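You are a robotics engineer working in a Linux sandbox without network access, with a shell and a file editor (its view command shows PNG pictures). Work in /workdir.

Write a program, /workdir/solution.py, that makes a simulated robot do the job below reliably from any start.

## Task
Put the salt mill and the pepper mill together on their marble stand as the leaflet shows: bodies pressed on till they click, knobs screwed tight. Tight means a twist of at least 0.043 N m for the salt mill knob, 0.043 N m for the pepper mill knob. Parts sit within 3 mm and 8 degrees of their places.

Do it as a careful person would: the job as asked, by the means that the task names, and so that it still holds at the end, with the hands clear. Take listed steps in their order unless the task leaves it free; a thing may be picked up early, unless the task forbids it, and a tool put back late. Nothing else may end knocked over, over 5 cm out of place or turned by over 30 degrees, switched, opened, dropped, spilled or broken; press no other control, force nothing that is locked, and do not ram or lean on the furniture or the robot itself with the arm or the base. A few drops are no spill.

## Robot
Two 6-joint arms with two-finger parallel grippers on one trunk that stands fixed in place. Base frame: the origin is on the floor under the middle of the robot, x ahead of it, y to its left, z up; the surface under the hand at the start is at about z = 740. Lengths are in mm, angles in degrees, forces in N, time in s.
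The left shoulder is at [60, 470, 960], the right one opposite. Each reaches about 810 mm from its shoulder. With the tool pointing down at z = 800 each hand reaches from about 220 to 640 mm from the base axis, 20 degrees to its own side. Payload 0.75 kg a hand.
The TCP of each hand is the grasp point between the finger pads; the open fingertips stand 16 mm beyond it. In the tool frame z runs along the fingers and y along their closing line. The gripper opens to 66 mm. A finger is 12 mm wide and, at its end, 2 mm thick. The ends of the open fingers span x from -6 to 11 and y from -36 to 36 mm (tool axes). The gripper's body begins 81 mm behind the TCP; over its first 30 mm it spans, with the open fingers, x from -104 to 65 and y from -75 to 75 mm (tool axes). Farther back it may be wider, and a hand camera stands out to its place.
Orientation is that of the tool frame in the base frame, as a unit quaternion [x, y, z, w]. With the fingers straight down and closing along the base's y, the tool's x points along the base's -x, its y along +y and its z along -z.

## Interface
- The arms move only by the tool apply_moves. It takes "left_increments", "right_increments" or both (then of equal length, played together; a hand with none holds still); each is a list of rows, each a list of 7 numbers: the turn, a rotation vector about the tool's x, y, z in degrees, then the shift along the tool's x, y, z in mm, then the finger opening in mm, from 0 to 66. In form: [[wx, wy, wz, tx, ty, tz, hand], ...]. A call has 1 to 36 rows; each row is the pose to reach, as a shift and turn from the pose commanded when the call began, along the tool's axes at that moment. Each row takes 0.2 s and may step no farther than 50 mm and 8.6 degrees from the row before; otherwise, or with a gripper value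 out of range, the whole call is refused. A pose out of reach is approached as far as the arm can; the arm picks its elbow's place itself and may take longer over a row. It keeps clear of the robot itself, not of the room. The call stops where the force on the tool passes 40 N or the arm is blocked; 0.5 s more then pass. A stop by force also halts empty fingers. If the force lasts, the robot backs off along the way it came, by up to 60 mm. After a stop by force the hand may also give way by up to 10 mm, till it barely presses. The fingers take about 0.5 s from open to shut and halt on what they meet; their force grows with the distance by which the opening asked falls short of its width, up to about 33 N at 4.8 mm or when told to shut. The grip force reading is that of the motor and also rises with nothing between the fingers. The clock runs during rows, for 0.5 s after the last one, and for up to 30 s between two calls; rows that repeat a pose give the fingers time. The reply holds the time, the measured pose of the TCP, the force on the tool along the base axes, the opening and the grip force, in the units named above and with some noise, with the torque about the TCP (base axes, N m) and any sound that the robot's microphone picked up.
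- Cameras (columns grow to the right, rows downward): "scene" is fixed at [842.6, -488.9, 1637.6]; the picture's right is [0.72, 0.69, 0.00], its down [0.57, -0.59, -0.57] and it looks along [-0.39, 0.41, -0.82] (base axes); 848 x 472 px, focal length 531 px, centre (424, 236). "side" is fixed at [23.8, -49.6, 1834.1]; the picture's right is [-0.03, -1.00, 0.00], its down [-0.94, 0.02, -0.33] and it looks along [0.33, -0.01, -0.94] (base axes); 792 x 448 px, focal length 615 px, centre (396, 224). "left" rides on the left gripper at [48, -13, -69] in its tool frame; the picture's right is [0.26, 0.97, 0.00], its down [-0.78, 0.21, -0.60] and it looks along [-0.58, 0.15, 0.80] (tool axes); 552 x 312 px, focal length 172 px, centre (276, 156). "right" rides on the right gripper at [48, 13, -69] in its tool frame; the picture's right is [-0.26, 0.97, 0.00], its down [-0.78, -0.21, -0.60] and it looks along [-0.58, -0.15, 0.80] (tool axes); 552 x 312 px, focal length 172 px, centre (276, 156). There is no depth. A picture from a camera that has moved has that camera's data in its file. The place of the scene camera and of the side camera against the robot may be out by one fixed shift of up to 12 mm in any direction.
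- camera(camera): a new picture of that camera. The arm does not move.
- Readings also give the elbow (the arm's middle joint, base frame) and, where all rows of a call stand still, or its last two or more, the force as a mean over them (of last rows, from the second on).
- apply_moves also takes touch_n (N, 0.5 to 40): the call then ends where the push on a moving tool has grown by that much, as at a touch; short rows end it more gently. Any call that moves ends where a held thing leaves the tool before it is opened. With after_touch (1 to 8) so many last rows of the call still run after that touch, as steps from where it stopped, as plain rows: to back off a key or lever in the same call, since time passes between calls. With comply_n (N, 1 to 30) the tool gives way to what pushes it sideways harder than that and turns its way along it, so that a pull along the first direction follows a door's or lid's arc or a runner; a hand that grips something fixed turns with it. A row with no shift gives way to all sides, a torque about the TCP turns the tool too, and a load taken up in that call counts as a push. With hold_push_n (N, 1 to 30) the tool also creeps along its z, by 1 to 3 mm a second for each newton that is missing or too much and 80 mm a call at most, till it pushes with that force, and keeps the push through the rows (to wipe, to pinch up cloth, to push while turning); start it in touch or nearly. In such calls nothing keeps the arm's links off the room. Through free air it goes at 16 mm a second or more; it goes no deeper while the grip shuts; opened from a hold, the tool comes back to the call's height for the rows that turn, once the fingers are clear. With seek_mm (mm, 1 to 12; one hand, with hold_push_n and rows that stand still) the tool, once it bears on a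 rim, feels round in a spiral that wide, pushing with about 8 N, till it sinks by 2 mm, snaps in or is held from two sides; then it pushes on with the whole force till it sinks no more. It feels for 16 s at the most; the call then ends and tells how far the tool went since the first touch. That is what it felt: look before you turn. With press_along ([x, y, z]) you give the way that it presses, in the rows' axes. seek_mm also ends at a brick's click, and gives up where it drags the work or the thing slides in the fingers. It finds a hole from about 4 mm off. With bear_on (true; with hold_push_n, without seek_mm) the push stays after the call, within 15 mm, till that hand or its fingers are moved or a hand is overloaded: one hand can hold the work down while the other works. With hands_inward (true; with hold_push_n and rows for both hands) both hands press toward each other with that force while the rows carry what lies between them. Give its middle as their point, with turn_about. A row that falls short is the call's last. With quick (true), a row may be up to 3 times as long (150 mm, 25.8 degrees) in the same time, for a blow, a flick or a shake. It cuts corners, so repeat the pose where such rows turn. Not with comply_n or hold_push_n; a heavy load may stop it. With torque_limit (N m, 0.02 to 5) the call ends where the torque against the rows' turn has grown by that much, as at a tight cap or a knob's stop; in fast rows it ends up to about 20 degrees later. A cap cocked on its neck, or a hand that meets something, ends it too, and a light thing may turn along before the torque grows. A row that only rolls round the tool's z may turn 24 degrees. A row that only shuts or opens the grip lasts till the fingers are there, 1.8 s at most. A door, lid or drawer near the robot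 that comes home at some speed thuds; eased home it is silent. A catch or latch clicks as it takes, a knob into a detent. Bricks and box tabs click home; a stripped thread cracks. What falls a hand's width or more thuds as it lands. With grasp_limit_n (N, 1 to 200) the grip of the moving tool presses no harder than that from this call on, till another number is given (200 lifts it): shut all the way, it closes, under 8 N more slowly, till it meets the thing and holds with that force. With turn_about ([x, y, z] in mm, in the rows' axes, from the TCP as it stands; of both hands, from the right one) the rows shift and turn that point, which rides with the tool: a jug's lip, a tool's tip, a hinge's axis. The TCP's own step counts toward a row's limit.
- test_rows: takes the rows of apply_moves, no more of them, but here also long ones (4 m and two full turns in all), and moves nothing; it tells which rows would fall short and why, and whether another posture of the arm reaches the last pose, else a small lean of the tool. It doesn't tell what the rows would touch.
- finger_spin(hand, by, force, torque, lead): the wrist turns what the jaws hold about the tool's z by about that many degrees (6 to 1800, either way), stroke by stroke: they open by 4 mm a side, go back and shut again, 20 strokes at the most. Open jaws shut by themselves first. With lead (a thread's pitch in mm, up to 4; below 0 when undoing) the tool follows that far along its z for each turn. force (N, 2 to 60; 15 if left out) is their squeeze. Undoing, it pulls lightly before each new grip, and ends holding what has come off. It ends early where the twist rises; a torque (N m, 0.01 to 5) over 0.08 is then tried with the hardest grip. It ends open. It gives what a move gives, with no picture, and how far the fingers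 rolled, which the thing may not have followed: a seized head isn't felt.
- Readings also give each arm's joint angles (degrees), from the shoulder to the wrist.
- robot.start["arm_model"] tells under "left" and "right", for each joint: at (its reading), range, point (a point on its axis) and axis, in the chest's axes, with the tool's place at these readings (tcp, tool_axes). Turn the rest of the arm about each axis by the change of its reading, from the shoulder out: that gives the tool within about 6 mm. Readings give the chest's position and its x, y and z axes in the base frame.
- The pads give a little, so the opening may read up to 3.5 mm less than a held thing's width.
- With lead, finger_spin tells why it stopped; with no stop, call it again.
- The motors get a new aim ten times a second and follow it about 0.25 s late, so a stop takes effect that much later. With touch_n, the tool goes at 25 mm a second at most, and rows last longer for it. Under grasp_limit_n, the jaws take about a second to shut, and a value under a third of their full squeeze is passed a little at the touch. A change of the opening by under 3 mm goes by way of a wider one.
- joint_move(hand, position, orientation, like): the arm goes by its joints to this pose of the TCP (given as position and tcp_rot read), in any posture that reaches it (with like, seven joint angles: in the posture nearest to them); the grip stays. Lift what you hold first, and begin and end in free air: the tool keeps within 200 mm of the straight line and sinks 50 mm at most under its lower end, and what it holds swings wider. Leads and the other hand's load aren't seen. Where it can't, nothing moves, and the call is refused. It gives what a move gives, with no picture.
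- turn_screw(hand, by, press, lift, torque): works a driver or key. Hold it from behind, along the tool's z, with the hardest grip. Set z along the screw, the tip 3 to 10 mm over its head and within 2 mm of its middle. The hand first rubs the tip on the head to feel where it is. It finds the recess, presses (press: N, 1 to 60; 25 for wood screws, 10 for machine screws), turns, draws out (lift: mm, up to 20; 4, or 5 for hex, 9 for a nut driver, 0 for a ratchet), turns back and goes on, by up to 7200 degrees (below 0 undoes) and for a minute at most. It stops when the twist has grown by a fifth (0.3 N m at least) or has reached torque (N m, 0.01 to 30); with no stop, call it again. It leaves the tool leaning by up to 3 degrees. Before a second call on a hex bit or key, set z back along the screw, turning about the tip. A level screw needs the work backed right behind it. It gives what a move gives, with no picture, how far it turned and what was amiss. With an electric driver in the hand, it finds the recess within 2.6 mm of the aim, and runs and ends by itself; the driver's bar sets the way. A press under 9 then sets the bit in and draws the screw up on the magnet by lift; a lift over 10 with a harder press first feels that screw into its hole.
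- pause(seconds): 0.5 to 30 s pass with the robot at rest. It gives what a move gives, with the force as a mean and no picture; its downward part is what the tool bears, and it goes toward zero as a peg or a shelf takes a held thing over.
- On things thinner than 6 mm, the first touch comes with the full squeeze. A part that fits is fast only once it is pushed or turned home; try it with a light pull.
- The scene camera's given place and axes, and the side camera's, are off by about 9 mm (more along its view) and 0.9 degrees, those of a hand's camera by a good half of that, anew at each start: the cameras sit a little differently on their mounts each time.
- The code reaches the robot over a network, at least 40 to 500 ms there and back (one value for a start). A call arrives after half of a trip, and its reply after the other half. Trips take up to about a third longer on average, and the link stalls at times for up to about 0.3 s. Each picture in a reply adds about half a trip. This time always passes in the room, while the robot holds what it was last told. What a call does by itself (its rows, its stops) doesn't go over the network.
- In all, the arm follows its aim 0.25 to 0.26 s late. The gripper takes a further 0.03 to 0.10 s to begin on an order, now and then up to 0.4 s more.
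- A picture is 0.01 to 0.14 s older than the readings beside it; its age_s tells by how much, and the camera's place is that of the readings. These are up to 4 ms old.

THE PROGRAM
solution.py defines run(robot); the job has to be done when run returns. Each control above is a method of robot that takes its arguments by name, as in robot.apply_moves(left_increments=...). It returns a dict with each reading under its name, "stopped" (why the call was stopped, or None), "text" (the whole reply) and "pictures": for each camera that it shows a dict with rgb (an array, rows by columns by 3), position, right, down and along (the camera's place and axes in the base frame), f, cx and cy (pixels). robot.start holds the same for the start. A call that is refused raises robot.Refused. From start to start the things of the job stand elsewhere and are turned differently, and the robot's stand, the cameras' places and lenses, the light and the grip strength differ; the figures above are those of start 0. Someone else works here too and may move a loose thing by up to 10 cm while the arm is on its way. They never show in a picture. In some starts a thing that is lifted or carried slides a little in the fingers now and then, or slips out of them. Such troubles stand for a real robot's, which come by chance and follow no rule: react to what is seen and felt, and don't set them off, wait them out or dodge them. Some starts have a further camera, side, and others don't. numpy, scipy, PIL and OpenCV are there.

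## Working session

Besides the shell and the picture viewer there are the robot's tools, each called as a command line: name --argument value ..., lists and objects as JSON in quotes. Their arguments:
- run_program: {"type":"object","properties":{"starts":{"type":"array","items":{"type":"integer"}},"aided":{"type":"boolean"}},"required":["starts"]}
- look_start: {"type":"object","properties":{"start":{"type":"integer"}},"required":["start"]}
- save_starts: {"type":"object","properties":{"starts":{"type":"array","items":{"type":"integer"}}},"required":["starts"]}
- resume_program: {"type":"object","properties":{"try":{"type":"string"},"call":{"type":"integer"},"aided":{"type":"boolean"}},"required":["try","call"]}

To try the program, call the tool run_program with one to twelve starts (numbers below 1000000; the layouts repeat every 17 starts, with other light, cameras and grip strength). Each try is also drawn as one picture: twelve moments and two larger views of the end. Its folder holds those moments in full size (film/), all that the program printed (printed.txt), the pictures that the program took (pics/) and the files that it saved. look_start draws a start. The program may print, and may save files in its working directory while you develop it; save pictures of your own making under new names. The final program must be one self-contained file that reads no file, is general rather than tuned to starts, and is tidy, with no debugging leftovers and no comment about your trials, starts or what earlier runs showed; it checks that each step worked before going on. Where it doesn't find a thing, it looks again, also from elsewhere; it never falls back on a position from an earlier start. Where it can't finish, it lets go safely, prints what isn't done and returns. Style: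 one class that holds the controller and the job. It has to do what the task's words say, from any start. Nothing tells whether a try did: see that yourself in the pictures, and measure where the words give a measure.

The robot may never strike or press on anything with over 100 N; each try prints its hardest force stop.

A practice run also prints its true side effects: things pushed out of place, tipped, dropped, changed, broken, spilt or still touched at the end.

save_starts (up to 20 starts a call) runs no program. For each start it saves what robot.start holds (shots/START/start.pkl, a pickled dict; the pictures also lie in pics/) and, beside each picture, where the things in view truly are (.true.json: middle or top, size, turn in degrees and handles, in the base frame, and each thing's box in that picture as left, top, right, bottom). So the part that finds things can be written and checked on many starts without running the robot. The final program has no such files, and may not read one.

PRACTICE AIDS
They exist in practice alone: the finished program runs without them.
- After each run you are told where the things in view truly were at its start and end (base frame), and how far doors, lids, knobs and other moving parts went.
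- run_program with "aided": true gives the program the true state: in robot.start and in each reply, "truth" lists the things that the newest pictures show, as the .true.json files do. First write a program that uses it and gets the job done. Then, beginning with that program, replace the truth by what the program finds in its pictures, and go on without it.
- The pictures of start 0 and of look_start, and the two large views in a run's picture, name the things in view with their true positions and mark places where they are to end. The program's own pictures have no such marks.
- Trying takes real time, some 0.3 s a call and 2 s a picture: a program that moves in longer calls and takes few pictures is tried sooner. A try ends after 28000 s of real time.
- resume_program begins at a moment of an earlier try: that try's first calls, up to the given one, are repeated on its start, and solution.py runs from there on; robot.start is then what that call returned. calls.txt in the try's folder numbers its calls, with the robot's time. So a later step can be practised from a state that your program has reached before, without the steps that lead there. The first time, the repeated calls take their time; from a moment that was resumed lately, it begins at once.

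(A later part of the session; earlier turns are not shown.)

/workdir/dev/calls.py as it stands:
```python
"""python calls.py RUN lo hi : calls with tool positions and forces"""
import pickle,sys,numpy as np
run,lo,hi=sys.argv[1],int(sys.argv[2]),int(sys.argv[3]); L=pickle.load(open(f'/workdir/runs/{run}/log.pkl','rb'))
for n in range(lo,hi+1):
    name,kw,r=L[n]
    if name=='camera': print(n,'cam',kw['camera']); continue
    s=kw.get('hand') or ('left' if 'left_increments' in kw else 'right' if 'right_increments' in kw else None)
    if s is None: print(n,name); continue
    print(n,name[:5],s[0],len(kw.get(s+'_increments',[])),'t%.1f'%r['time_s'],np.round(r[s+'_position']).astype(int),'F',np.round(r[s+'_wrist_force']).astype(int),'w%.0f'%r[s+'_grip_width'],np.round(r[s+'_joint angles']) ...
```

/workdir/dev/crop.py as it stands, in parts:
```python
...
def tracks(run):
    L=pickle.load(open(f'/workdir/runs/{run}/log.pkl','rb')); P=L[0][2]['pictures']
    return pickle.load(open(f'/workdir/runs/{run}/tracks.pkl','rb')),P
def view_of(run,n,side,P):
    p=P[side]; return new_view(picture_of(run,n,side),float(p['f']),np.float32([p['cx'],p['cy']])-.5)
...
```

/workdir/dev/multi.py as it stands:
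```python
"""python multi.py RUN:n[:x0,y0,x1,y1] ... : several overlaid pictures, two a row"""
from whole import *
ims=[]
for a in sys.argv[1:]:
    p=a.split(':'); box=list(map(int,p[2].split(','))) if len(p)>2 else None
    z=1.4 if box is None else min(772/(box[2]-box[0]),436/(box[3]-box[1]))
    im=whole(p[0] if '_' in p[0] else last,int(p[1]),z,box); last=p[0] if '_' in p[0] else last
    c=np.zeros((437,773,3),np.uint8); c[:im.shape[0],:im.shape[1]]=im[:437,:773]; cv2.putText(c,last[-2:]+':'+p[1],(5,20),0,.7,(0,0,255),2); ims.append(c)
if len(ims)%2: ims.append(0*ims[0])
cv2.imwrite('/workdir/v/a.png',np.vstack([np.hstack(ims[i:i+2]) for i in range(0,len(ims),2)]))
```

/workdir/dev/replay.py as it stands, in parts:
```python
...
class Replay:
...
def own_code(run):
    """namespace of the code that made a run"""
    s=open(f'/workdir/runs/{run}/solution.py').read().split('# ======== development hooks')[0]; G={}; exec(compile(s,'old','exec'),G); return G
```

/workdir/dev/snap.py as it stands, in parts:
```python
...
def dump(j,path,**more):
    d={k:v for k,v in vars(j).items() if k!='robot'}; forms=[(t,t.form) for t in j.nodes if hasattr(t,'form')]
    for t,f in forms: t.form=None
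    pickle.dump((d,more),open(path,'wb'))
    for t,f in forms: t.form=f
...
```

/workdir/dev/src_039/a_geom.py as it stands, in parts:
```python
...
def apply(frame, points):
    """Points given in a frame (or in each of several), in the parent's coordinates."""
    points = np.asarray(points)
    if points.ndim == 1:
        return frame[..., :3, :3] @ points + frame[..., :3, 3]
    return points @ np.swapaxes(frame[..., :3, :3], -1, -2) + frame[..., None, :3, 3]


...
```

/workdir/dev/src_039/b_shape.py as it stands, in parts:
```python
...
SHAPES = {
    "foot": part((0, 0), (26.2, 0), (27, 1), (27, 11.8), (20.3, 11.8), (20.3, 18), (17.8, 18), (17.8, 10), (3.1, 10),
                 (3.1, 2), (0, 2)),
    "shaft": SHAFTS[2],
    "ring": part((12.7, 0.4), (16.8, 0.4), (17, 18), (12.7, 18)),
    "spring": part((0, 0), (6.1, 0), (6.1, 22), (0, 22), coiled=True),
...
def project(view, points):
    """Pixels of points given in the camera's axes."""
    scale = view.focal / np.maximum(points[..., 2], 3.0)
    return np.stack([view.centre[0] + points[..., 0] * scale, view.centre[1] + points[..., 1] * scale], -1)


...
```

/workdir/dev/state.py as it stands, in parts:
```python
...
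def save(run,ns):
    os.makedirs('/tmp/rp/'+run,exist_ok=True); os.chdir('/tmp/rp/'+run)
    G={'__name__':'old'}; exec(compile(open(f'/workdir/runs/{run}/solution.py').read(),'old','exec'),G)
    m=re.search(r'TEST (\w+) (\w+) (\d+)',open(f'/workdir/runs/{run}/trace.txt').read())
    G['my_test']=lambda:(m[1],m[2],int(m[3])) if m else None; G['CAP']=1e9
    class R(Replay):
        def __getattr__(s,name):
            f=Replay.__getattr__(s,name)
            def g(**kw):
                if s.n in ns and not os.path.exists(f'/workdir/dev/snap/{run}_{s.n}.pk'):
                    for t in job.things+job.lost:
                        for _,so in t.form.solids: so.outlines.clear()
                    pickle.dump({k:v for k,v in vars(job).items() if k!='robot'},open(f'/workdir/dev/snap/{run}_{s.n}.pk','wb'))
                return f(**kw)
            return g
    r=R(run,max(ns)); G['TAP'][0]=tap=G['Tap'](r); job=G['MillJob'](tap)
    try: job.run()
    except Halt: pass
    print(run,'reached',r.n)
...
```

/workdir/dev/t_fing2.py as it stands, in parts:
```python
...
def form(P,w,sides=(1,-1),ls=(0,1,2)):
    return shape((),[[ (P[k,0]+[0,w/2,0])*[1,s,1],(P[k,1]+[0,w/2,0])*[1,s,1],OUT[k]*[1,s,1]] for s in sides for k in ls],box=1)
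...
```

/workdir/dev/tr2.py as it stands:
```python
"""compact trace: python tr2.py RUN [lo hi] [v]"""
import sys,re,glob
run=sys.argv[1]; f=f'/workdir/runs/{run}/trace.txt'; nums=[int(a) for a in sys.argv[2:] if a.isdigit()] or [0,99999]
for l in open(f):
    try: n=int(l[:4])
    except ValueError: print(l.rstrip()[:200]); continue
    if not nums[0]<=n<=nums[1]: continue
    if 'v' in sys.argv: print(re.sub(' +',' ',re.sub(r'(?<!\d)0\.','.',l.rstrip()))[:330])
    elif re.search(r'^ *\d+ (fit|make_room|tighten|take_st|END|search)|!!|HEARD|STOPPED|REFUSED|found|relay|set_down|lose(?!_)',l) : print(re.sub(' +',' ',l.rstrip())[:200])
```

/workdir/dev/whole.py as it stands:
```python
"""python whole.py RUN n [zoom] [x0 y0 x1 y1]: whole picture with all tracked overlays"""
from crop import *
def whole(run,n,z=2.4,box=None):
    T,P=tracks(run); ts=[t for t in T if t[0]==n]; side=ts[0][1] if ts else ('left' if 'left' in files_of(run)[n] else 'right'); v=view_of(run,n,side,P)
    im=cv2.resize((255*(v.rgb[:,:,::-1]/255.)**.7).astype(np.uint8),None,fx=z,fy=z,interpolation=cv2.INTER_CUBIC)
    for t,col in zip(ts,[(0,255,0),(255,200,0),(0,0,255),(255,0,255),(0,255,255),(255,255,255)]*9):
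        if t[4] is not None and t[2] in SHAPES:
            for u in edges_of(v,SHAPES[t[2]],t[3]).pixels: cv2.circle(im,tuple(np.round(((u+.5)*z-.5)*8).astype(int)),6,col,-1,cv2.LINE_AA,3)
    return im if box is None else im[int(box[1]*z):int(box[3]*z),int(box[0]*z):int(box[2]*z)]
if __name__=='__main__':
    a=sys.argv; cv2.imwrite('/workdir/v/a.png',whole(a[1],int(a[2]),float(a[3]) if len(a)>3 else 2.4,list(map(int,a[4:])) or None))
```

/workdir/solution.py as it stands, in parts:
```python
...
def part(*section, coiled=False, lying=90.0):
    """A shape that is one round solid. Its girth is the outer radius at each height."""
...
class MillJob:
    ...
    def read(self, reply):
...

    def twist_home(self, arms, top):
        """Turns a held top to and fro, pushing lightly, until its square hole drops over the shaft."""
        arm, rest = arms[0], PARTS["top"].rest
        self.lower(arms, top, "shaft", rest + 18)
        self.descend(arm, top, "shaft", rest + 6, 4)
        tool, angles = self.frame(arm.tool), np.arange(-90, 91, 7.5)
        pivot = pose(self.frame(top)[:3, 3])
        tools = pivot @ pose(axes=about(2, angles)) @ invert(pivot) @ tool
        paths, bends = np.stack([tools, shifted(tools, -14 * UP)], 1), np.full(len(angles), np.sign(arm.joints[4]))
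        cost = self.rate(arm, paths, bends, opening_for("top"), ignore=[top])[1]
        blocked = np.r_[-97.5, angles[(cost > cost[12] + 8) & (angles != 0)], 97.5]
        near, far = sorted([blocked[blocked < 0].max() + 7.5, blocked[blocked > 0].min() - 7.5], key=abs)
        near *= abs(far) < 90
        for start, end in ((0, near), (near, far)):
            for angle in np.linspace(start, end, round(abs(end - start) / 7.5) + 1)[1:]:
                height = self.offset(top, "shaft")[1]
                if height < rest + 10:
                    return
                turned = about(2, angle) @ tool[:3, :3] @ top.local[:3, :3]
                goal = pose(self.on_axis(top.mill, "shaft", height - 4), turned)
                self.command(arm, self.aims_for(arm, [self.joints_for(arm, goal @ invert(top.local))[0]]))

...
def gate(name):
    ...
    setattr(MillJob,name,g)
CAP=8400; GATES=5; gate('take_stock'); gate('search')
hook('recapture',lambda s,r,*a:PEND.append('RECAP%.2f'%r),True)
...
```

```bash
cd /workdir/dev; python tr2.py 039_start110 | cut -c1-150 | head -34;  grep -n "fit spring salt" /workdir/runs/039_start110/trace.txt
```

```text
 4 take_stock [t6 r587 c1]
 100 found Psha0.39 Ssha0.26 Pfoo0.49 Sfoo0.26 Ptop0.48 Stop0.27 Pbus0.41 Sbus0.27 Pbod0.49 Sbod0.32 Pkno0.41 Skno0.34 Prin0.41 Srin0.34 Sspr0.31 Pspr
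 154 STOPPED stopped (right hand): the force on the tool passed its limit at 40 N (the readings are from after the stop); the commanded pose is now th
 162 lose Sfoot
 162 lose Stop
 162 lose Sbush
 162 lose Sbody
 162 lose Sspring
 162 lose Pspring
 162 found Sfoo0.29 Stop0.21 Sbus0.31 Sbod0.33 Pspr0.41 Sspr0.26 missing []
 162 fit foot salt [t244 r875 c63]
 180 HEARD thud
 180 STOPPED stopped (left hand): the held thing left the tool; the commanded pose is now the measured one
 180 lose Sfoot
 180 !! the foot slipped out of the fingers
 182 fit foot salt [t293 r916 c65]
 229 found Sfoo0.08/27 missing []
 240 STOPPED stopped (right hand): the force on the tool passed its limit at 40 N (the readings are from after the stop); the commanded pose is now th
 245 lose Sfoot
 245 found Sfoo0.20/147 missing []
 256 STOPPED stopped (right hand): the force on the tool passed its limit at 40 N (the readings are from after the stop); the commanded pose is now th
 260 lose Sfoot
 260 found Sfoo0.24/15 missing []
 269 lose Sfoot
 269 found Sfoo0.22/27 missing []
 307 fit foot pepper [t456 r1109 c92]
 323 REFUSED joint_move it found no way there; nothing moved
 358 fit shaft salt [t502 r1181 c96]
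 404 fit shaft pepper [t548 r1244 c101]
 460 fit ring salt [t602 r1317 c108]
 507 fit ring pepper [t654 r1395 c115]
 550 fit spring salt [t698 r1450 c121]
 564 REFUSED joint_move it found no way there; nothing moved
 608 fit spring pepper [t760 r1543 c129]
201: 550 fit spring salt [t698 r1450 c121]
```

```bash
cd /workdir/dev; python tr2.py 039_start110 550 607 v | cut -c1-260; python tr2.py 039_start110 660 720 v | cut -c1-260 | head -30
```

```text
 550 fit spring salt [t698 r1450 c121]
 550 fell_into_place spring salt [t698 r1450 c121]
 550 . plan l t40 o32 c.8
 550 pick Sspring [t698 r1454 c124]
 560 . l:Sspr.40 l:Sbod.28 l:Sspr.45 l:Sspr.45 w11.9
 563 . l:Sspr.55
 563 insert left Sspring [t717 r1473 c125]
 564 REFUSED joint_move it found no way there; nothing moved
 568 . view
 573 . l:stan.57 l:Ssha.50 l:Sspr.52 r:Ssha.54 r:Sspr.27 r:Sspr.34 RECAP.00
 573 . => [ 1.16 -2.16] h182.7 l.5
 576 . >175.0:175.2(.8,F4) l:stan.54 l:Ssha.52 l:Sspr.44 r:Ssha.57 r:Sspr.16 r:Sspr.40 RECAP.40
 576 . => [ 2.75 -4.54] h175.6 l.3
 577 . >166.0:166.5(1.3,F3)
 577 thread Sspring 157 shaft 1.60
 580 . >161.0:159.3(.9,F4) l:stan.49 l:Ssha.49 l:Sspr.37 r:Ssha.58 r:Sspr.23 r:Sspr.35 RECAP.00
 580 . => [-2.23 .82] h158.4 l.8
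 583 . >161.0:158.5(1.4,F-1) l:stan.51 l:Ssha.49 l:Sspr.38 r:Ssha.58 r:Sspr.18 r:Sspr.33 RECAP.00
 583 . => [-1.24 .82] h158.2 l.4
 586 . >155.1:154.2(.4,F2) >152.1:152.1(.8,F2) >149.0:148.0(.5,F5)
 586 lower Sspring shaft 34
 596 . >136.5:136.0(.8,F4) >125.0:124.0(.3,F4) >113.5:113.4(1.8,F5) >102.0:101.1(1.6,F4) >90.5:89.5(1.0,F5) >79.0:78.2(1.5,F4) >67.5:65.4(1.8,F2) >56.0:54.4(2.3,F4) >44.5:43.5(2.3,F4) >33.0:32.1(1.0,F4)
 599 inspect Sspring
 601 . l:stan.37 l:Sfoo.56 l:Ssha.47 l:Srin.55 l:Sspr.31 r:Ssha.58 => [-1.89 .94] h22.8 l2.7
 603 . l:stan.37 l:Sfoo.55 l:Ssha.50 l:Srin.61 l:Sspr.33 r:Ssha.58 => [-1.85 .89] h22.8 l2.4
 660 . r:stan.46 r:Pfoo.63 r:Psha.63 r:Prin.55 r:Pspr.31 l:Psha.57 => [.79 .51] h23.3 l4.1
 665 fit body salt [t816 r1626 c134]
 665 fell_into_place body salt [t816 r1626 c134]
 665 . plan l t25 o64 c.0
 665 pick Sbody [t816 r1631 c138]
 675 . l:Sbod.39 l:Stop.38 l:Sbod.29 l:Sbod.22 w49.9
 678 . l:Sbod.18
 678 insert left Sbody [t833 r1651 c138]
 681 . view
 687 . l:stan.79 l:Sbod.30 r:stan.31 r:Sfoo.38 r:Ssha.61 r:Srin.28 r:Sspr.14 r:Sbod.45 => [.47 .63] h184.5 l1.1
 689 . >175.0:175.3(.9,F3) l:stan.76 l:Sbod.19 l:Sbod.15 RECAP.00
 690 . r:stan.30 r:Sfoo.39 r:Ssha.65 r:Srin.31 r:Sspr.12 r:Sbod.41 => [.15 1.08] h175.2 l.5
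 691 . >166.0:167.8(.7,F3)
 691 thread Sbody 157 shaft 5
 693 . >161.0:162.1(1.2,F3) l:stan.70 l:Sbod.19 l:Sbod.16 RECAP.00
 694 . r:stan.28 r:Sfoo.38 r:Ssha.70 r:Srin.35 r:Sspr.14 r:Sbod.45 => [-1.3 -.61] h161.8 l.5
 697 . >157.5:158.4(.9,F4) >153.3:153.0(1.2,F3) >149.0:150.6(1.2,F5)
 697 lower Sbody shaft 29.50
 708 . >139.5:139.3(1.3,F5) >128.4:127.8(2.3,F5) >117.3:117.1(2.3,F4) >106.2:106.0(2.6,F4) >95.1:95.7(2.3,F3) >84.0:83.7(2.3,F5) >72.9:72.8(2.3,F4) >61.8:62.3(1.5,F4) >50.7:51.5(1.2,F4) >39.6:39.2(1.5,F4) >28.5:30.3(1.1,F4)
 708 thread Sbody 21.50 foot 1
 710 . >25.5:30.1(2.6,F8) l:stan.56 l:Ssha.53 l:Sbod.12 l:Sbod.10 RECAP.00
 711 . r:stan.32 r:Sfoo.27 r:Srin.46 r:Sbod.31 => [-.65 -.67] h31.4 l1.0
 713 . >25.5:30.0(6.1,F8) l:stan.52 l:Ssha.43 l:Sbod.16 l:Sbod.18 RECAP.00
 714 . r:stan.30 r:Sfoo.29 r:Srin.50 r:Sbod.22 r:Sbod.30 RECAP.00
 714 . => [ 2.56 -3.37] h30.8 l.8
 716 . >25.5:30.3(3.2,F1) l:stan.56 l:Ssha.50 l:Sbod.16 l:Sbod.21 RECAP.00
 717 . r:stan.30 r:Sfoo.36 r:Srin.36 r:Sbod.22 r:Sbod.41 RECAP.41
 717 . => [-1.16 7.48] h30.5 l3.9
 719 . >25.5:29.5(6.4,F3) l:stan.54 l:Ssha.44 l:Sbod.11 l:Sbod.04 RECAP.00
 720 . r:stan.30 r:Sfoo.37 r:Srin.23 r:Sbod.22 r:Sbod.43 RECAP.43
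```

```bash
cd /workdir/dev; export OMP_NUM_THREADS=1 OPENBLAS_NUM_THREADS=1; python calls.py 039_start110 579 604 | grep cam | tr '\n' ';'; python multi.py 039_start110:582:156,40,396,200 :583:156,40,396,200 :600:156,40,396,200 :687 :711 :717
```

```text
579 cam left;580 cam right;582 cam left;583 cam right;600 cam left;601 cam right;602 cam left;603 cam right;
```

View /workdir/v/a.png

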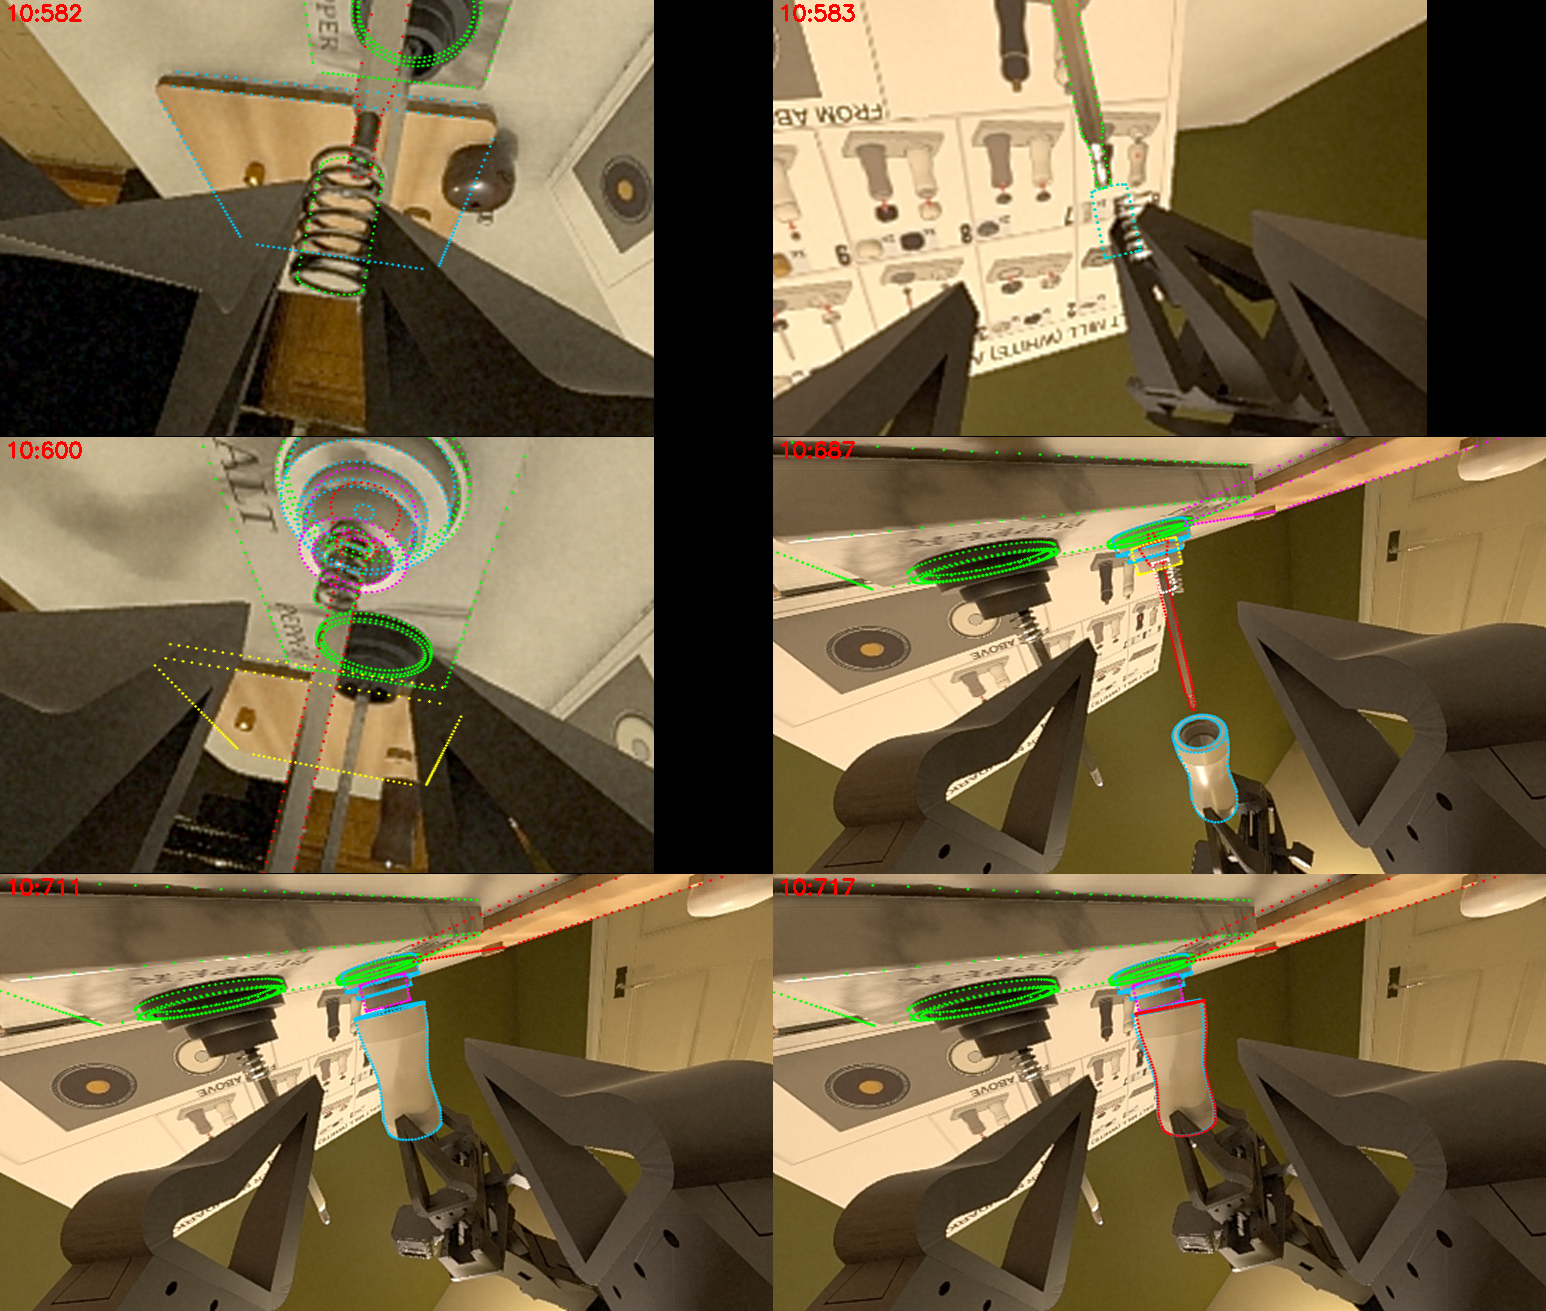

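```bash
cd /workdir/dev; export OMP_NUM_THREADS=1 OPENBLAS_NUM_THREADS=1; rm -f snap/*.pkl; cat > snapall.py <<'E'
"""python snapall.py RUN : replays with the run's own code; snapshots after each pinch of a pick, at each fit/search; events of watches"""
from replay import *
import os,sys,re
run=sys.argv[1]; os.makedirs('/tmp/rp/'+run,exist_ok=True); os.chdir('/tmp/rp/'+run)
src=open(f'/workdir/runs/{run}/solution.py').read().replace("gate('take_stock'); gate('search')","")
G={'__name__':'old'}; exec(compile(src,'old','exec'),G); G['CAP']=1e9; J=G['MillJob']; EV=[]
r=Replay(run,int(sys.argv[2]) if len(sys.argv)>2 else 99999)
def snap(job,tag):
    for t in job.things+job.lost:
        for _,so in t.form.solids: so.outlines.clear()
    pickle.dump({k:v for k,v in vars(job).items() if k!='robot'},open(f'/workdir/dev/snap/{run}_{r.n}{tag}.pk','wb'))
    pickle.dump(EV,open(f'/workdir/dev/snap/{run}.ev','wb'))
def wrap(name,before):
    f=getattr(J,name)
    def g(s,*a,**k):
        before(s,*a); return f(s,*a,**k)
    setattr(J,name,g)
def b_loosen(s,part,slack):
    if slack==2.0: EV.append((r.n,'picked',part.kind,part.mill)); snap(s,'p')
wrap('loosen',b_loosen)
wrap('watch',lambda s,arms,part,slack=.3:EV.append((r.n,'watch',[a.side for a in arms],slack)))
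for n in 'thread','lower','let_go','inspect','twist_home','press': wrap(n,lambda s,*a,n=n:EV.append((r.n,n)))
for n in 'fit','search','tighten','inspect','relay': wrap(n,lambda s,*a,n=n:snap(s,n[0]))
G['TAP'][0]=tap=G['Tap'](r); job=J(tap)
try: job.run()
except (Halt,IndexError): pass
snap(job,'e'); print(run,'reached',r.n)
E
(for s in "108 1900" "110 760" 103 109 113 115; do set -- $s; python snapall.py 039_start$1 $2; done > /tmp/sa1.txt 2>&1 &) ; (for s in "116 2500" 105 107 111 114 "117 900"; do set -- $s; python snapall.py 039_start$1 $2; done > /tmp/sa2.txt 2>&1 &) ; python tr2.py 039_start108 | cut -c1-130 | tail -42 | head -34; python tr2.py 039_start116 | cut -c1-130 | sed -n '/fit foot/,$p' | grep -v REFUSED | head -70
```

```text
1103 set_down left [t1174 r1983 c190]
1103 !! the bush cannot be put down as it is held
1103 set_down left [t1174 r1983 c190]
1115 fit bush salt [t1189 r1998 c190]
1170 fit bush pepper [t1243 r2075 c197]
1263 fit top salt [t1320 r2228 c210]
1316 fit top pepper [t1375 r2298 c217]
1370 fit knob salt [t1431 r2369 c226]
1416 tighten salt [t1482 r2432 c233]
1712 HEARD pop
1713 HEARD snap
1731 fit knob pepper [t1990 r3740 c266]
1868 HEARD thud
1873 lose Pknob
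1873 !! the knob is not in its place
1878 fit knob pepper [t2101 r3920 c283]
1889 lose Pknob
1940 found Pkno0.17 missing []
1948 lose Pknob
1948 found Pkno0.16 missing []
1986 HEARD thud
1991 lose Pknob
1991 !! the knob is not in its place
1996 fit knob pepper [t2234 r4033 c303]
2007 lose Pknob
2245 !! the knob is not to be found
2245 fit knob pepper [t2477 r4232 c329]
2256 lose Pknob
2493 !! the knob is not to be found
2493 fit knob pepper [t2731 r4426 c356]
2504 lose Pknob
2746 !! the knob is not to be found
2746 fit knob pepper [t2985 r4613 c384]
2757 lose Pknob
 215 fit foot salt [t346 r472 c122]
 261 fit foot pepper [t391 r540 c125]
 312 fit shaft salt [t443 r618 c133]
 358 fit shaft pepper [t491 r674 c137]
 413 fit ring salt [t547 r750 c144]
 471 STOPPED stopped (right hand): the force on the tool passed its limit at 40 N (the readings are from after the stop); the comm
 475 fit ring pepper [t614 r836 c149]
 521 fit spring salt [t659 r889 c151]
 579 fit spring pepper [t722 r965 c156]
 634 fit body salt [t780 r1053 c161]
 694 HEARD snap
 706 fit body pepper [t852 r1175 c169]
 712 lose Pbody
 712 !! the body is not where it was
 716 fit body pepper [t867 r1191 c170]
 762 found Pbod0.58 missing []
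 813 HEARD snap
 825 fit bush salt [t979 r1335 c182]
 889 fit bush pepper [t1041 r1435 c193]
 944 fit top salt [t1095 r1513 c201]
 959 STOPPED stopped in row 8 (left hand): the held thing left the tool; the commanded pose is now the measured one
 959 lose Stop
 959 !! the top slipped out of the fingers
 961 fit top salt [t1117 r1535 c204]
 976 found Stop0.23 missing []
 984 lose Stop
 984 found Stop0.27 missing []
 996 STOPPED stopped in row 8 (left hand): the held thing left the tool; the commanded pose is now the measured one
 996 lose Stop
 996 !! the top slipped out of the fingers
 998 fit top salt [t1166 r1594 c210]
1013 found Stop0.31/177 missing []
1021 lose Stop
1021 found Stop0.31/13 missing []
1062 HEARD pop
1118 HEARD snap
1136 HEARD pop
1143 HEARD pop
1147 HEARD snap
1151 HEARD pop
1152 HEARD snap
1209 HEARD pop
1227 HEARD pop
1243 HEARD snap
1255 HEARD pop
1256 HEARD snap
1257 HEARD pop
1260 HEARD snap
1277 HEARD pop
1281 !! the top does not go on
1283 HEARD snap
1289 set_down left [t1390 r2241 c249]
1301 fit top salt [t1405 r2256 c249]
1363 HEARD pop
1490 HEARD pop
1546 !! the top does not go on
1554 set_down left [t1583 r2731 c284]
1554 !! the top cannot be put down as it is held
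1554 set_down left [t1583 r2731 c284]
1554 !! the top cannot be put down as it is held
1554 set_down left [t1583 r2731 c284]
1554 !! the top cannot be put down as it is held
1554 set_down left [t1583 r2731 c284]
1554 !! the top cannot be put down as it is held
1554 set_down left [t1583 r2731 c284]
1554 !! the top cannot be put down as it is held
1554 set_down left [t1583 r2731 c284]
1554 !! the top cannot be put down as it is held
1554 set_down left [t1583 r2731 c284]
1554 !! the top cannot be put down as it is held
```

```bash
cd /workdir/dev; export OMP_NUM_THREADS=1 OPENBLAS_NUM_THREADS=1; python tr2.py 039_start108 1731 1790 v | cut -c1-230; python tr2.py 039_start108 1845 1873 v | cut -c1-230; python tr2.py 039_start108 1948 1991 v | cut -c1-230
```

```text
1731 fit knob pepper [t1990 r3740 c266]
1731 fell_into_place knob pepper [t1990 r3740 c266]
1731 . plan r t-25 o32 c.9
1731 pick Pknob [t1990 r3742 c268]
1744 . r:Pkno.62 r:Pkno.70 r:Pkno.51 w16.0
1747 . r:Pkno.42
1747 insert right Pknob [t2008 r3752 c269]
1751 . view
1756 . r:stan.38 r:Ptop.77 r:Pkno.45 l:Ptop.46 l:Pbod.48 l:stan.27 l:Psha.26 l:Pkno.11 l:Pkno.15 RECAP.00
1756 . => [-1.1 -1.64] h188.6 l3.8
1759 . >175.0:176.2(1.0,F-1) r:stan.31 r:Ptop.74 r:Pkno.42 l:Ptop.43 l:Pbod.48 l:stan.24 l:Psha.21 l:Pkno.18 l:Pkno.22 RECAP.00
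1759 . => [-1.65 -1.2 ] h174.9 l2.4
1760 . >166.0:167.2(.8,F-1)
1760 thread Pknob 157 shaft .90
1763 . >161.0:162.1(.4,F-1) r:Ptop.83 r:stan.25 r:Pkno.36 l:Ptop.45 l:Pbod.43 l:stan.19 l:Psha.16 l:Pkno.15 l:Pkno.13 RECAP.00
1763 . => [-.52 -.52] h161.8 l.3
1768 . >157.5:158.5(.4,F-0) >153.3:157.0(1.2,F1) >149.0:157.0(3.1,F5) r:stan.28 r:Ptop.77 r:Pkno.33 l:Ptop.47 l:Pbod.19 l:stan.24 l:Pkno.16 l:Pkno.22 RECAP.00
1768 . => [ .81 -.46] h157.2 l.2
1772 . >162.0:157.3(.7,F0) >161.0:157.4(.3,F-0) r:stan.29 r:Ptop.86 r:Pkno.35 l:Ptop.46 l:Pbod.17 l:stan.24 l:Pkno.06 l:Pkno.12 RECAP.00
1772 . => [ .45 -.3 ] h157.3 l.7
1775 . >161.0:161.8(1.0,F-2) r:Ptop.77 r:stan.29 r:Pkno.34 l:Ptop.42 l:Pbod.17 l:stan.27 l:Psha.11 l:Pkno.23 l:Pkno.10 RECAP.00
1775 . => [ .16 -.85] h162.0 l.6
1780 . >157.7:160.6(.1,F0) >153.3:158.1(1.3,F1) >149.0:157.9(1.8,F8) r:stan.31 r:Ptop.87 r:Pkno.50 l:Ptop.44 l:Pbod.18 l:stan.28 l:Pkno.10 l:Pkno.14 RECAP.00
1780 . => [.74 .98] h157.8 l1.0
1784 . >162.0:157.9(.9,F2) >161.0:158.0(.2,F-0) r:stan.27 r:Ptop.80 r:Pkno.40 l:Ptop.47 l:Pbod.19 l:stan.29 l:Pkno.16 l:Pkno.25 RECAP.00
1784 . => [-.12 .45] h157.8 l.9
1787 . >161.0:159.9(1.4,F-1) r:stan.28 r:Ptop.66 r:Pkno.37 l:Ptop.49 l:Pbod.23 l:stan.30 l:Pkno.19 l:Pkno.21 RECAP.00
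1787 . => [ 1.05 -.76] h159.8 l.9
1847 . >162.0:158.1(.8,F0) >161.0:158.2(.7,F2) r:Ptop.79 r:stan.29 r:Pkno.43 l:Ptop.42 l:Pbod.19 l:stan.27 l:Pkno.15 l:Pkno.16 RECAP.00
1847 . => [-.07 .41] h157.9 l.6
1850 . >161.0:162.6(.8,F-2) r:Ptop.64 r:stan.29 r:Pkno.40 l:Ptop.45 l:stan.25 l:Pbod.16 l:Psha.08 l:Pkno.13 l:Pkno.16 RECAP.00
1850 . => [ .27 -.59] h162.7 l.3
1856 . >159.3:160.1(.2,F-2) >155.8:157.5(.6,F4) >152.4:157.6(1.1,F7) >149.0:157.7(2.1,F10) r:stan.29 r:Ptop.85 r:Pkno.52 l:Ptop.44 l:Pbod.14 l:stan.27 l:Pkno.11 l:Pkno.15 RECAP.00
1856 . => [-.16 .96] h157.9 l1.0
1860 . >162.0:158.0(.9,F1) >161.0:158.3(.7,F-1) r:Ptop.94 r:stan.27 r:Pkno.49 l:Ptop.54 l:Pbod.14 l:stan.28 l:Pkno.08 l:Pkno.10 RECAP.00
1860 . => [-.13 .98] h158.0 l.1
1863 . >161.0:158.2(1.7,F-2) r:Ptop.58 r:stan.32 r:Pkno.47 l:Ptop.51 l:stan.26 l:Pbod.14 l:Pkno.13 l:Pkno.18 RECAP.00
1863 . => [2.08 .49] h158.2 l.2
1866 . >155.2:155.7(3.3,F3) >152.1:152.5(2.2,F4) >149.0:149.5(2.3,F4)
1868 HEARD thud
1869 inspect Pknob
1871 . r:stan.35 r:Ptop.41 r:Pbod.17 r:Pkno.21 l:Ptop.42 l:Pbod.35 l:stan.25 l:Pkno.03 => [ .99 -.72] h150.3 l.4
1873 . r:stan.22 r:Ptop.51 r:Pbod.29 r:Pkno.18 l:Ptop.35 l:stan.25 l:Pbod.36 l:Pkno.07 => [ 1.15 -1.42] h150.3 l.4
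1873 lose Pknob
1873 !! the knob is not in its place
1948 lose Pknob
1948 found Pkno.16 missing []
1948 . plan l t-25 o32 c.9
1948 pick Pknob [t2181 r3981 c299]
1961 . l:Pkno.24 l:Pkno.20 l:Pkno.16 w18.7
1964 . l:Pkno.27
1964 insert left Pknob [t2205 r3996 c300]
1967 . view
1970 . l:stan.24 l:Ptop.90 l:Pkno.25 l:Pkno.25 RECAP.00
1971 . r:Ptop.50 r:Pbod.44 r:Psha.17 r:Pkno.22 r:Pkno.23 RECAP.00
1971 . => [-3.67 2.19] h183.5 l.3
1973 . >175.0:175.0(2.1,F3) l:stan.26 l:Ptop.82 l:Pkno.30 l:Pkno.23 RECAP.00
1974 . r:Ptop.54 r:Pbod.45 r:Psha.16 r:Pkno.27 r:Pkno.27 RECAP.00
1974 . => [.69 2.2 ] h175.4 l.7
1975 . >166.0:165.1(2.1,F3)
1975 thread Pknob 157 shaft .90
1977 . >161.0:161.8(.5,F4) l:stan.25 l:Ptop.94 l:Pkno.26 l:Pkno.25 RECAP.00
1978 . r:Ptop.53 r:Pbod.45 r:Psha.16 r:Pkno.21 r:Pkno.28 RECAP.00
1978 . => [-.54 .09] h161.9 l.4
1982 . >157.6:158.3(.3,F5) >153.3:154.6(.3,F6) >149.0:154.7(1.5,F8) l:stan.26 l:Ptop.81 l:Pkno.28 l:Pkno.19 RECAP.00
1983 . r:Ptop.41 r:Pbod.28 r:Pkno.13 r:Pkno.29 RECAP.00
1983 . => [ .36 -.8 ] h154.7 l.9
1983 lower Pknob shaft 152
1984 . >151.0:154.7(1.2,F2)
1986 HEARD thud
1987 inspect Pknob
1989 . l:stan.23 l:Ptop.63 l:Pbod.03 l:Pkno.10 r:Ptop.49 r:Pbod.29 r:Pkno.06 => [-.79 -.98] h150.3 l.4
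1991 . l:stan.23 l:Ptop.59 l:Pbod.01 l:Pkno.13 r:Ptop.50 r:Pbod.31 r:Pkno.07 => [-.78 -.92] h150.3 l.4
1991 lose Pknob
1991 !! the knob is not in its place
```

```bash
cd /workdir/dev; export OMP_NUM_THREADS=1 OPENBLAS_NUM_THREADS=1; python tr2.py 039_start116 944 1075 v | grep -v "fell_into\|view$\|lose\|identify" | cut -c1-230
```

```text
 944 fit top salt [t1095 r1513 c201]
 944 . plan l t25 o66 c.1
 944 pick Stop [t1095 r1515 c203]
 957 . l:Stop.41 l:Stop.40 l:Stop.26 w50.4
 959 STOPPED stopped in row 8 (left hand): the held thing left the tool; the commanded pose is now the measured one
 959 !! the top slipped out of the fingers
 961 fit top salt [t1117 r1535 c204]
 961 search [t1117 r1535 c204]
 976 found Stop.23 missing []
 979 . l:Stop.35 => Stop [588.1 524.2 757. ] l0
 979 . NOVIEW
 982 . l:Stop.33 => Stop [588.2 524.4 757.1] l0
 984 found Stop.27 missing []
 984 . plan l t25 o66 c.1
 984 pick Stop [t1146 r1571 c209]
 994 . l:Stop.37 l:Stop.30 l:Stop.24 w50.2
 996 STOPPED stopped in row 8 (left hand): the held thing left the tool; the commanded pose is now the measured one
 996 !! the top slipped out of the fingers
 998 fit top salt [t1166 r1594 c210]
 998 search [t1166 r1594 c210]
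1013 found Stop.31/177 missing []
1016 . l:Stop.47 => Stop [510.8 529.8 755.9] l177
1016 . NOVIEW
1019 . l:Stop.36 => Stop [511.4 529.9 755.9] l178
1021 found Stop.31/13 missing []
1021 . plan l t25 o66 c.2
1021 pick Stop [t1196 r1634 c218]
1032 . l:Stop.34 l:Stop.23 l:Stop.22 w50.7
1035 . l:Stop.17
1035 insert left Stop [t1217 r1655 c219]
1041 . l:Sbus.46 l:stan.56 l:Sbod.45 l:Ssha.33 l:Stop.24 l:Stop.11 RECAP.00
1042 . r:Sbus.40 r:Sbod.52 r:Ssha.52 r:Stop.23 r:Stop.18 RECAP.00
1042 . => [-.83 -.97] h188.6 l1.6
1045 . >175.0:177.4(.5,F2) l:Sbus.28 l:stan.47 l:Sbod.46 l:Ssha.26 l:Stop.32 r:Sbus.43 r:Sbod.47 r:Ssha.46 r:Stop.30 => [.38 .34] h177.3 l.8
1046 . >166.0:165.4(.7,F4)
1046 thread Stop 157 shaft 1.10
1048 . >161.0:160.8(.6,F5) l:stan.47 l:Sbod.46 l:Sbus.41 l:Stop.29 l:Stop.16 RECAP.00
1049 . r:Sbod.54 r:Sbus.45 r:Ssha.42 r:Stop.32 => [-.08 .93] h161.1 l.1
1053 . >157.0:160.6(1.3,F6) >153.0:160.4(3.2,F10) l:stan.47 l:Sbus.21 l:Sbod.37 l:Stop.32 r:Sbod.51 r:Sbus.35 r:Ssha.15 r:Stop.33 => [ 1.57 -.98] h160.8 l1.7
1057 . >162.0:161.2(.9,F-1) >161.0:161.2(.9,F-0) l:stan.46 l:Sbod.42 l:Sbus.39 l:Stop.32 r:Sbus.45 r:Sbod.44 r:Ssha.23 r:Stop.33 => [ 1.42 -.06] h161.2 l.2
1060 . >161.0:161.1(1.1,F-1) l:stan.45 l:Sbod.47 l:Sbus.40 l:Stop.32 r:Sbus.47 r:Sbod.47 r:Ssha.21 r:Stop.40 => [1.04 .15] h161.2 l.4
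1062 . >157.1:160.9(3.1,F10)
1062 HEARD pop
1064 . >153.1:160.9(5.1,F12) l:Sbus.22 l:stan.50 l:Sbod.26 l:Stop.31 r:Sbus.23 r:Sbod.31 r:Ssha.15 r:Stop.29 r:Stop.39 RECAP.39
1064 . => [ 4.46 -1.58] h158.7 l3.9
1068 . >162.0:161.1(1.2,F-2) >161.0:159.1(1.0,F-1) l:stan.48 l:Sbod.41 l:Sbus.38 l:Stop.32 r:Sbus.43 r:Sbod.38 r:Ssha.33 r:Stop.32 => [ 1.49 -.65] h159.8 l.9
1071 . >156.2:160.0(3.7,F8) >152.6:159.7(6.2,F12) l:stan.49 l:Sbus.22 l:Sbod.14 l:Stop.20 l:Stop.12 RECAP.00
1072 . r:Sbus.33 r:Sbod.42 r:Ssha.24 r:Stop.40 => [ 4.25 -2.76] h159.1 l.6
```

```bash
cd /workdir/dev; export OMP_NUM_THREADS=1 OPENBLAS_NUM_THREADS=1; python multi.py 039_start108:1743:216,110,336,200 :1747:216,110,336,200 :1762:216,110,336,200 :1763:216,70,336,160 :1767:216,110,336,200 :1768:216,70,336,160; python tr2.py 039_start116 2000 2600 v | grep -A22 "insert.*Pknob" | grep -v "fell_into\|view$\|lose\|identify" | cut -c1-230 | head -40
```

```text
2269 insert left Pknob [t2390 r3827 c531]
2276 . l:stan.33 l:Ptop.85 l:Pkno.44 r:Ptop.39 r:Pbod.70 r:stan.46 r:Psha.30 r:Pkno.33 => [-3.32 -.84] h182.5 l2.5
2278 . >175.0:175.8(4.7,F4) l:Ptop.81 l:stan.26 l:Pkno.18 l:Pkno.22 RECAP.00
2279 . r:Ptop.40 r:Pbod.68 r:stan.42 r:Psha.33 r:Pkno.26 r:Pkno.21 RECAP.00
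2279 . => [-2.58 -3.51] h175.2 l1.0
2280 . >166.0:167.5(.7,F4)
2280 thread Pknob 157 shaft .90
2282 . >161.0:161.3(1.2,F4) l:Ptop.86 l:stan.35 l:Pkno.14 l:Pkno.17 RECAP.00
2283 . r:Ptop.43 r:Pbod.67 r:stan.49 r:Psha.45 r:Pkno.42 => [.77 .62] h161.5 l.4
2285 . >161.0:161.2(.3,F3) l:Ptop.74 l:stan.36 l:Pkno.21 l:Pkno.28 RECAP.00
2286 . r:Ptop.42 r:Pbod.72 r:stan.49 r:Psha.36 r:Pkno.38 => [-.01 -.14] h161.1 l.3
2290 . >157.0:159.2(1.0,F5) >153.0:154.6(1.0,F5) >149.0:154.4(2.5,F8) l:Ptop.64 l:stan.35 l:Pkno.15 l:Pkno.16 RECAP.00
2291 . r:Ptop.44 r:Pbod.58 r:stan.54 r:Pkno.26 r:Pkno.17 RECAP.00
2291 . => [ 1.04 -1.17] h154.5 l.8
2291 lower Pknob shaft 152
2292 . >151.0:154.5(1.7,F2)
2294 HEARD thud
2295 inspect Pknob
2297 . l:stan.39 l:Ptop.60 l:Pbod.13 l:Pkno.15 r:Ptop.38 r:Pbod.74 r:stan.47 r:Pkno.02 => [-.1 -1.15] h151.6 l.4
2299 . l:stan.37 l:Ptop.53 l:Pbod.17 l:Pkno.08 r:Ptop.39 r:Pbod.74 r:stan.52 r:Pkno.01 => [-.18 -1.04] h151.6 l.4
2299 !! the knob is not in its place
--
2438 insert right Pknob [t2596 r3990 c565]
2444 . r:Ptop.51 r:stan.40 r:Pbod.56 r:Psha.53 r:Pkno.23 r:Pkno.22 RECAP.00
2445 . l:stan.41 l:Ptop.42 l:Pbod.33 l:Pfoo.31 l:Pkno.08 l:Pkno.19 RECAP.00
2445 . => [ 1.25 -3.77] h185.0 l.8
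2447 . >175.0:174.5(3.4,F-1) r:Ptop.47 r:stan.46 r:Pbod.59 r:Psha.59 r:Pkno.25 r:Pkno.26 RECAP.00
2448 . l:stan.41 l:Ptop.39 l:Pbod.31 l:Pfoo.13 l:Pkno.12 l:Pkno.14 RECAP.00
2448 . => [ 2.22 -2.92] h174.4 l.6
2449 . >166.0:160.7(3.3,F3)
2449 thread Pknob 157 shaft .90
2451 . >161.0:164.5(3.2,F2) r:Ptop.48 r:stan.46 r:Pbod.59 r:Psha.18 r:Pkno.21 r:Pkno.25 RECAP.00
2452 . l:stan.40 l:Pbod.37 l:Ptop.36 l:Pfoo.18 l:Pkno.08 l:Pkno.17 RECAP.00
2452 . => [ 2.14 -2.04] h164.3 l.5
2454 . >161.0:157.9(3.1,F7) r:Ptop.54 r:stan.41 r:Pbod.59 r:Psha.44 r:Pkno.24 r:Pkno.26 RECAP.00
2455 . l:stan.38 l:Pbod.27 l:Ptop.19 l:Pfoo.16 l:Pkno.12 l:Pkno.23 RECAP.00
2455 . => [ 3.68 -.42] h157.7 l.4
2457 . >161.0:163.1(2.5,F-4) r:Ptop.46 r:stan.49 r:Pbod.56 r:Pkno.24 r:Pkno.24 RECAP.00
2458 . l:stan.37 l:Pbod.37 l:Ptop.29 l:Pfoo.26 l:Pkno.09 l:Pkno.09 RECAP.00
2458 . => [-2.2 -.06] h162.6 l.9Traceback (most recent call last):
  File "/workdir/dev/multi.py", line 7, in <module>
    im=whole(p[0] if '_' in p[0] else last,int(p[1]),z,box); last=p[0] if '_' in p[0] else last
  File "/workdir/dev/whole.py", line 4, in whole
    T,P=tracks(run); ts=[t for t in T if t[0]==n]; side=ts[0][1] if ts else ('left' if 'left' in files_of(run)[n] else 'right'); v=view_of(run,n,side,P)
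                                                                                                 ~~~~~~~~~~~~~^^^
KeyError: 1743
```

View /workdir/v/a.png

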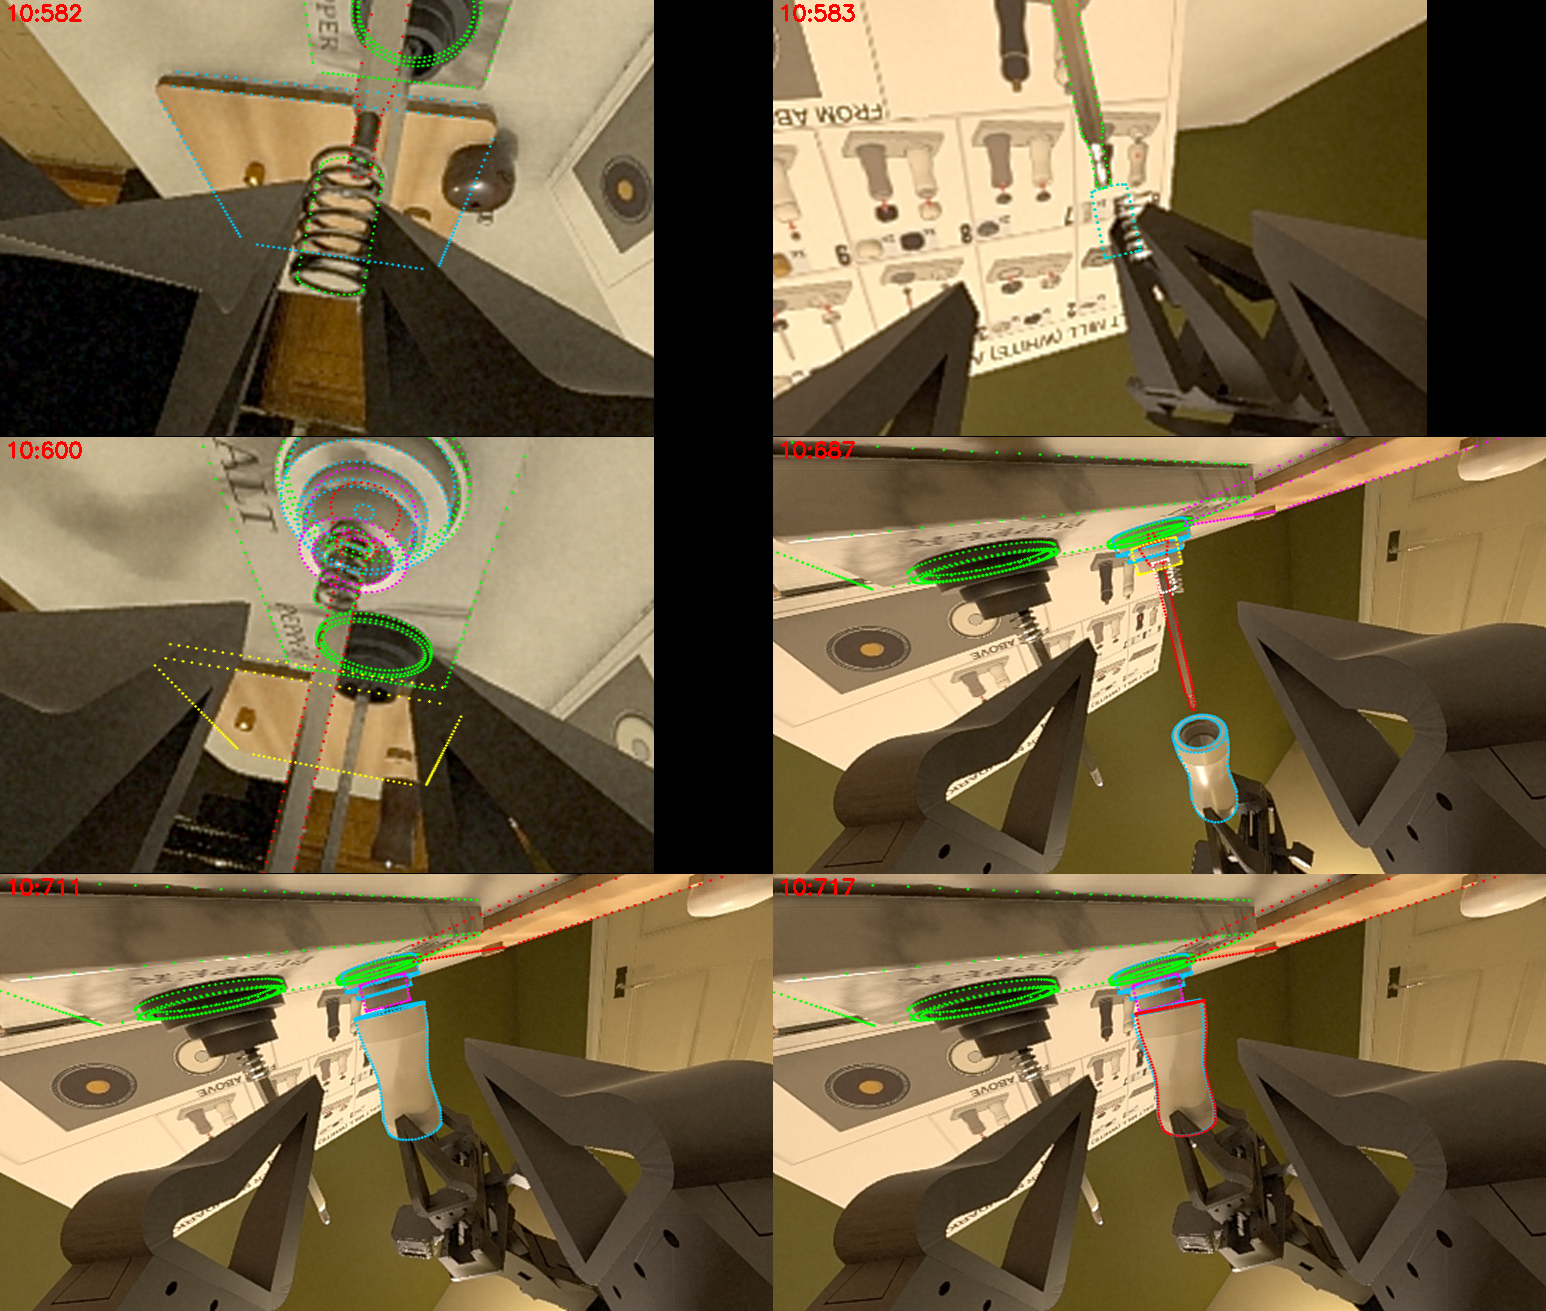

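```bash
cd /workdir/dev; export OMP_NUM_THREADS=1 OPENBLAS_NUM_THREADS=1; cat > mz.py <<'E'
"""python mz.py kind half RUN:n :n ... : crops centred on a tracked kind, raw | overlaid, 4 a row (each n snaps to the camera call at or before it)"""
from whole import *
kind,half=sys.argv[1],int(sys.argv[2]); ims=[]
for a in sys.argv[3:]:
    p=a.split(':'); last=p[0] or last; n=int(p[1]); T,P=tracks(last)
    n=max(t[0] for t in T if t[0]<=n and t[2]==kind); t=[t for t in T if t[0]==n and t[2]==kind][-1]
    v=view_of(last,n,t[1],P); c=project(v,apply(t[3],SHAPES[kind].middle)[None])[0].round().astype(int); c=np.clip(c,half,[552-half,312-half])
    box=[c[0]-half,c[1]-half,c[0]+half,c[1]+half]; z=380/(2*half)
    raw=cv2.resize(v.rgb[box[1]:box[3],box[0]:box[2],::-1],(380,380),interpolation=cv2.INTER_CUBIC); im=cv2.resize(whole(last,n,z,box),(380,380))
    cv2.putText(im,'%s:%d %s %.2f'%(last[-3:],n,t[1][0],t[4] or 0),(5,20),0,.6,(0,0,255),2); ims+= [raw,im]
while len(ims)%4: ims.append(0*ims[0])
cv2.imwrite('/workdir/v/a.png',np.vstack([np.hstack(ims[i:i+4]) for i in range(0,len(ims),4)]))
E
python mz.py knob 45 039_start108:1742 :1747 :1762 :1763 039_start116:2285 :2286
```

```text
(no output)
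```

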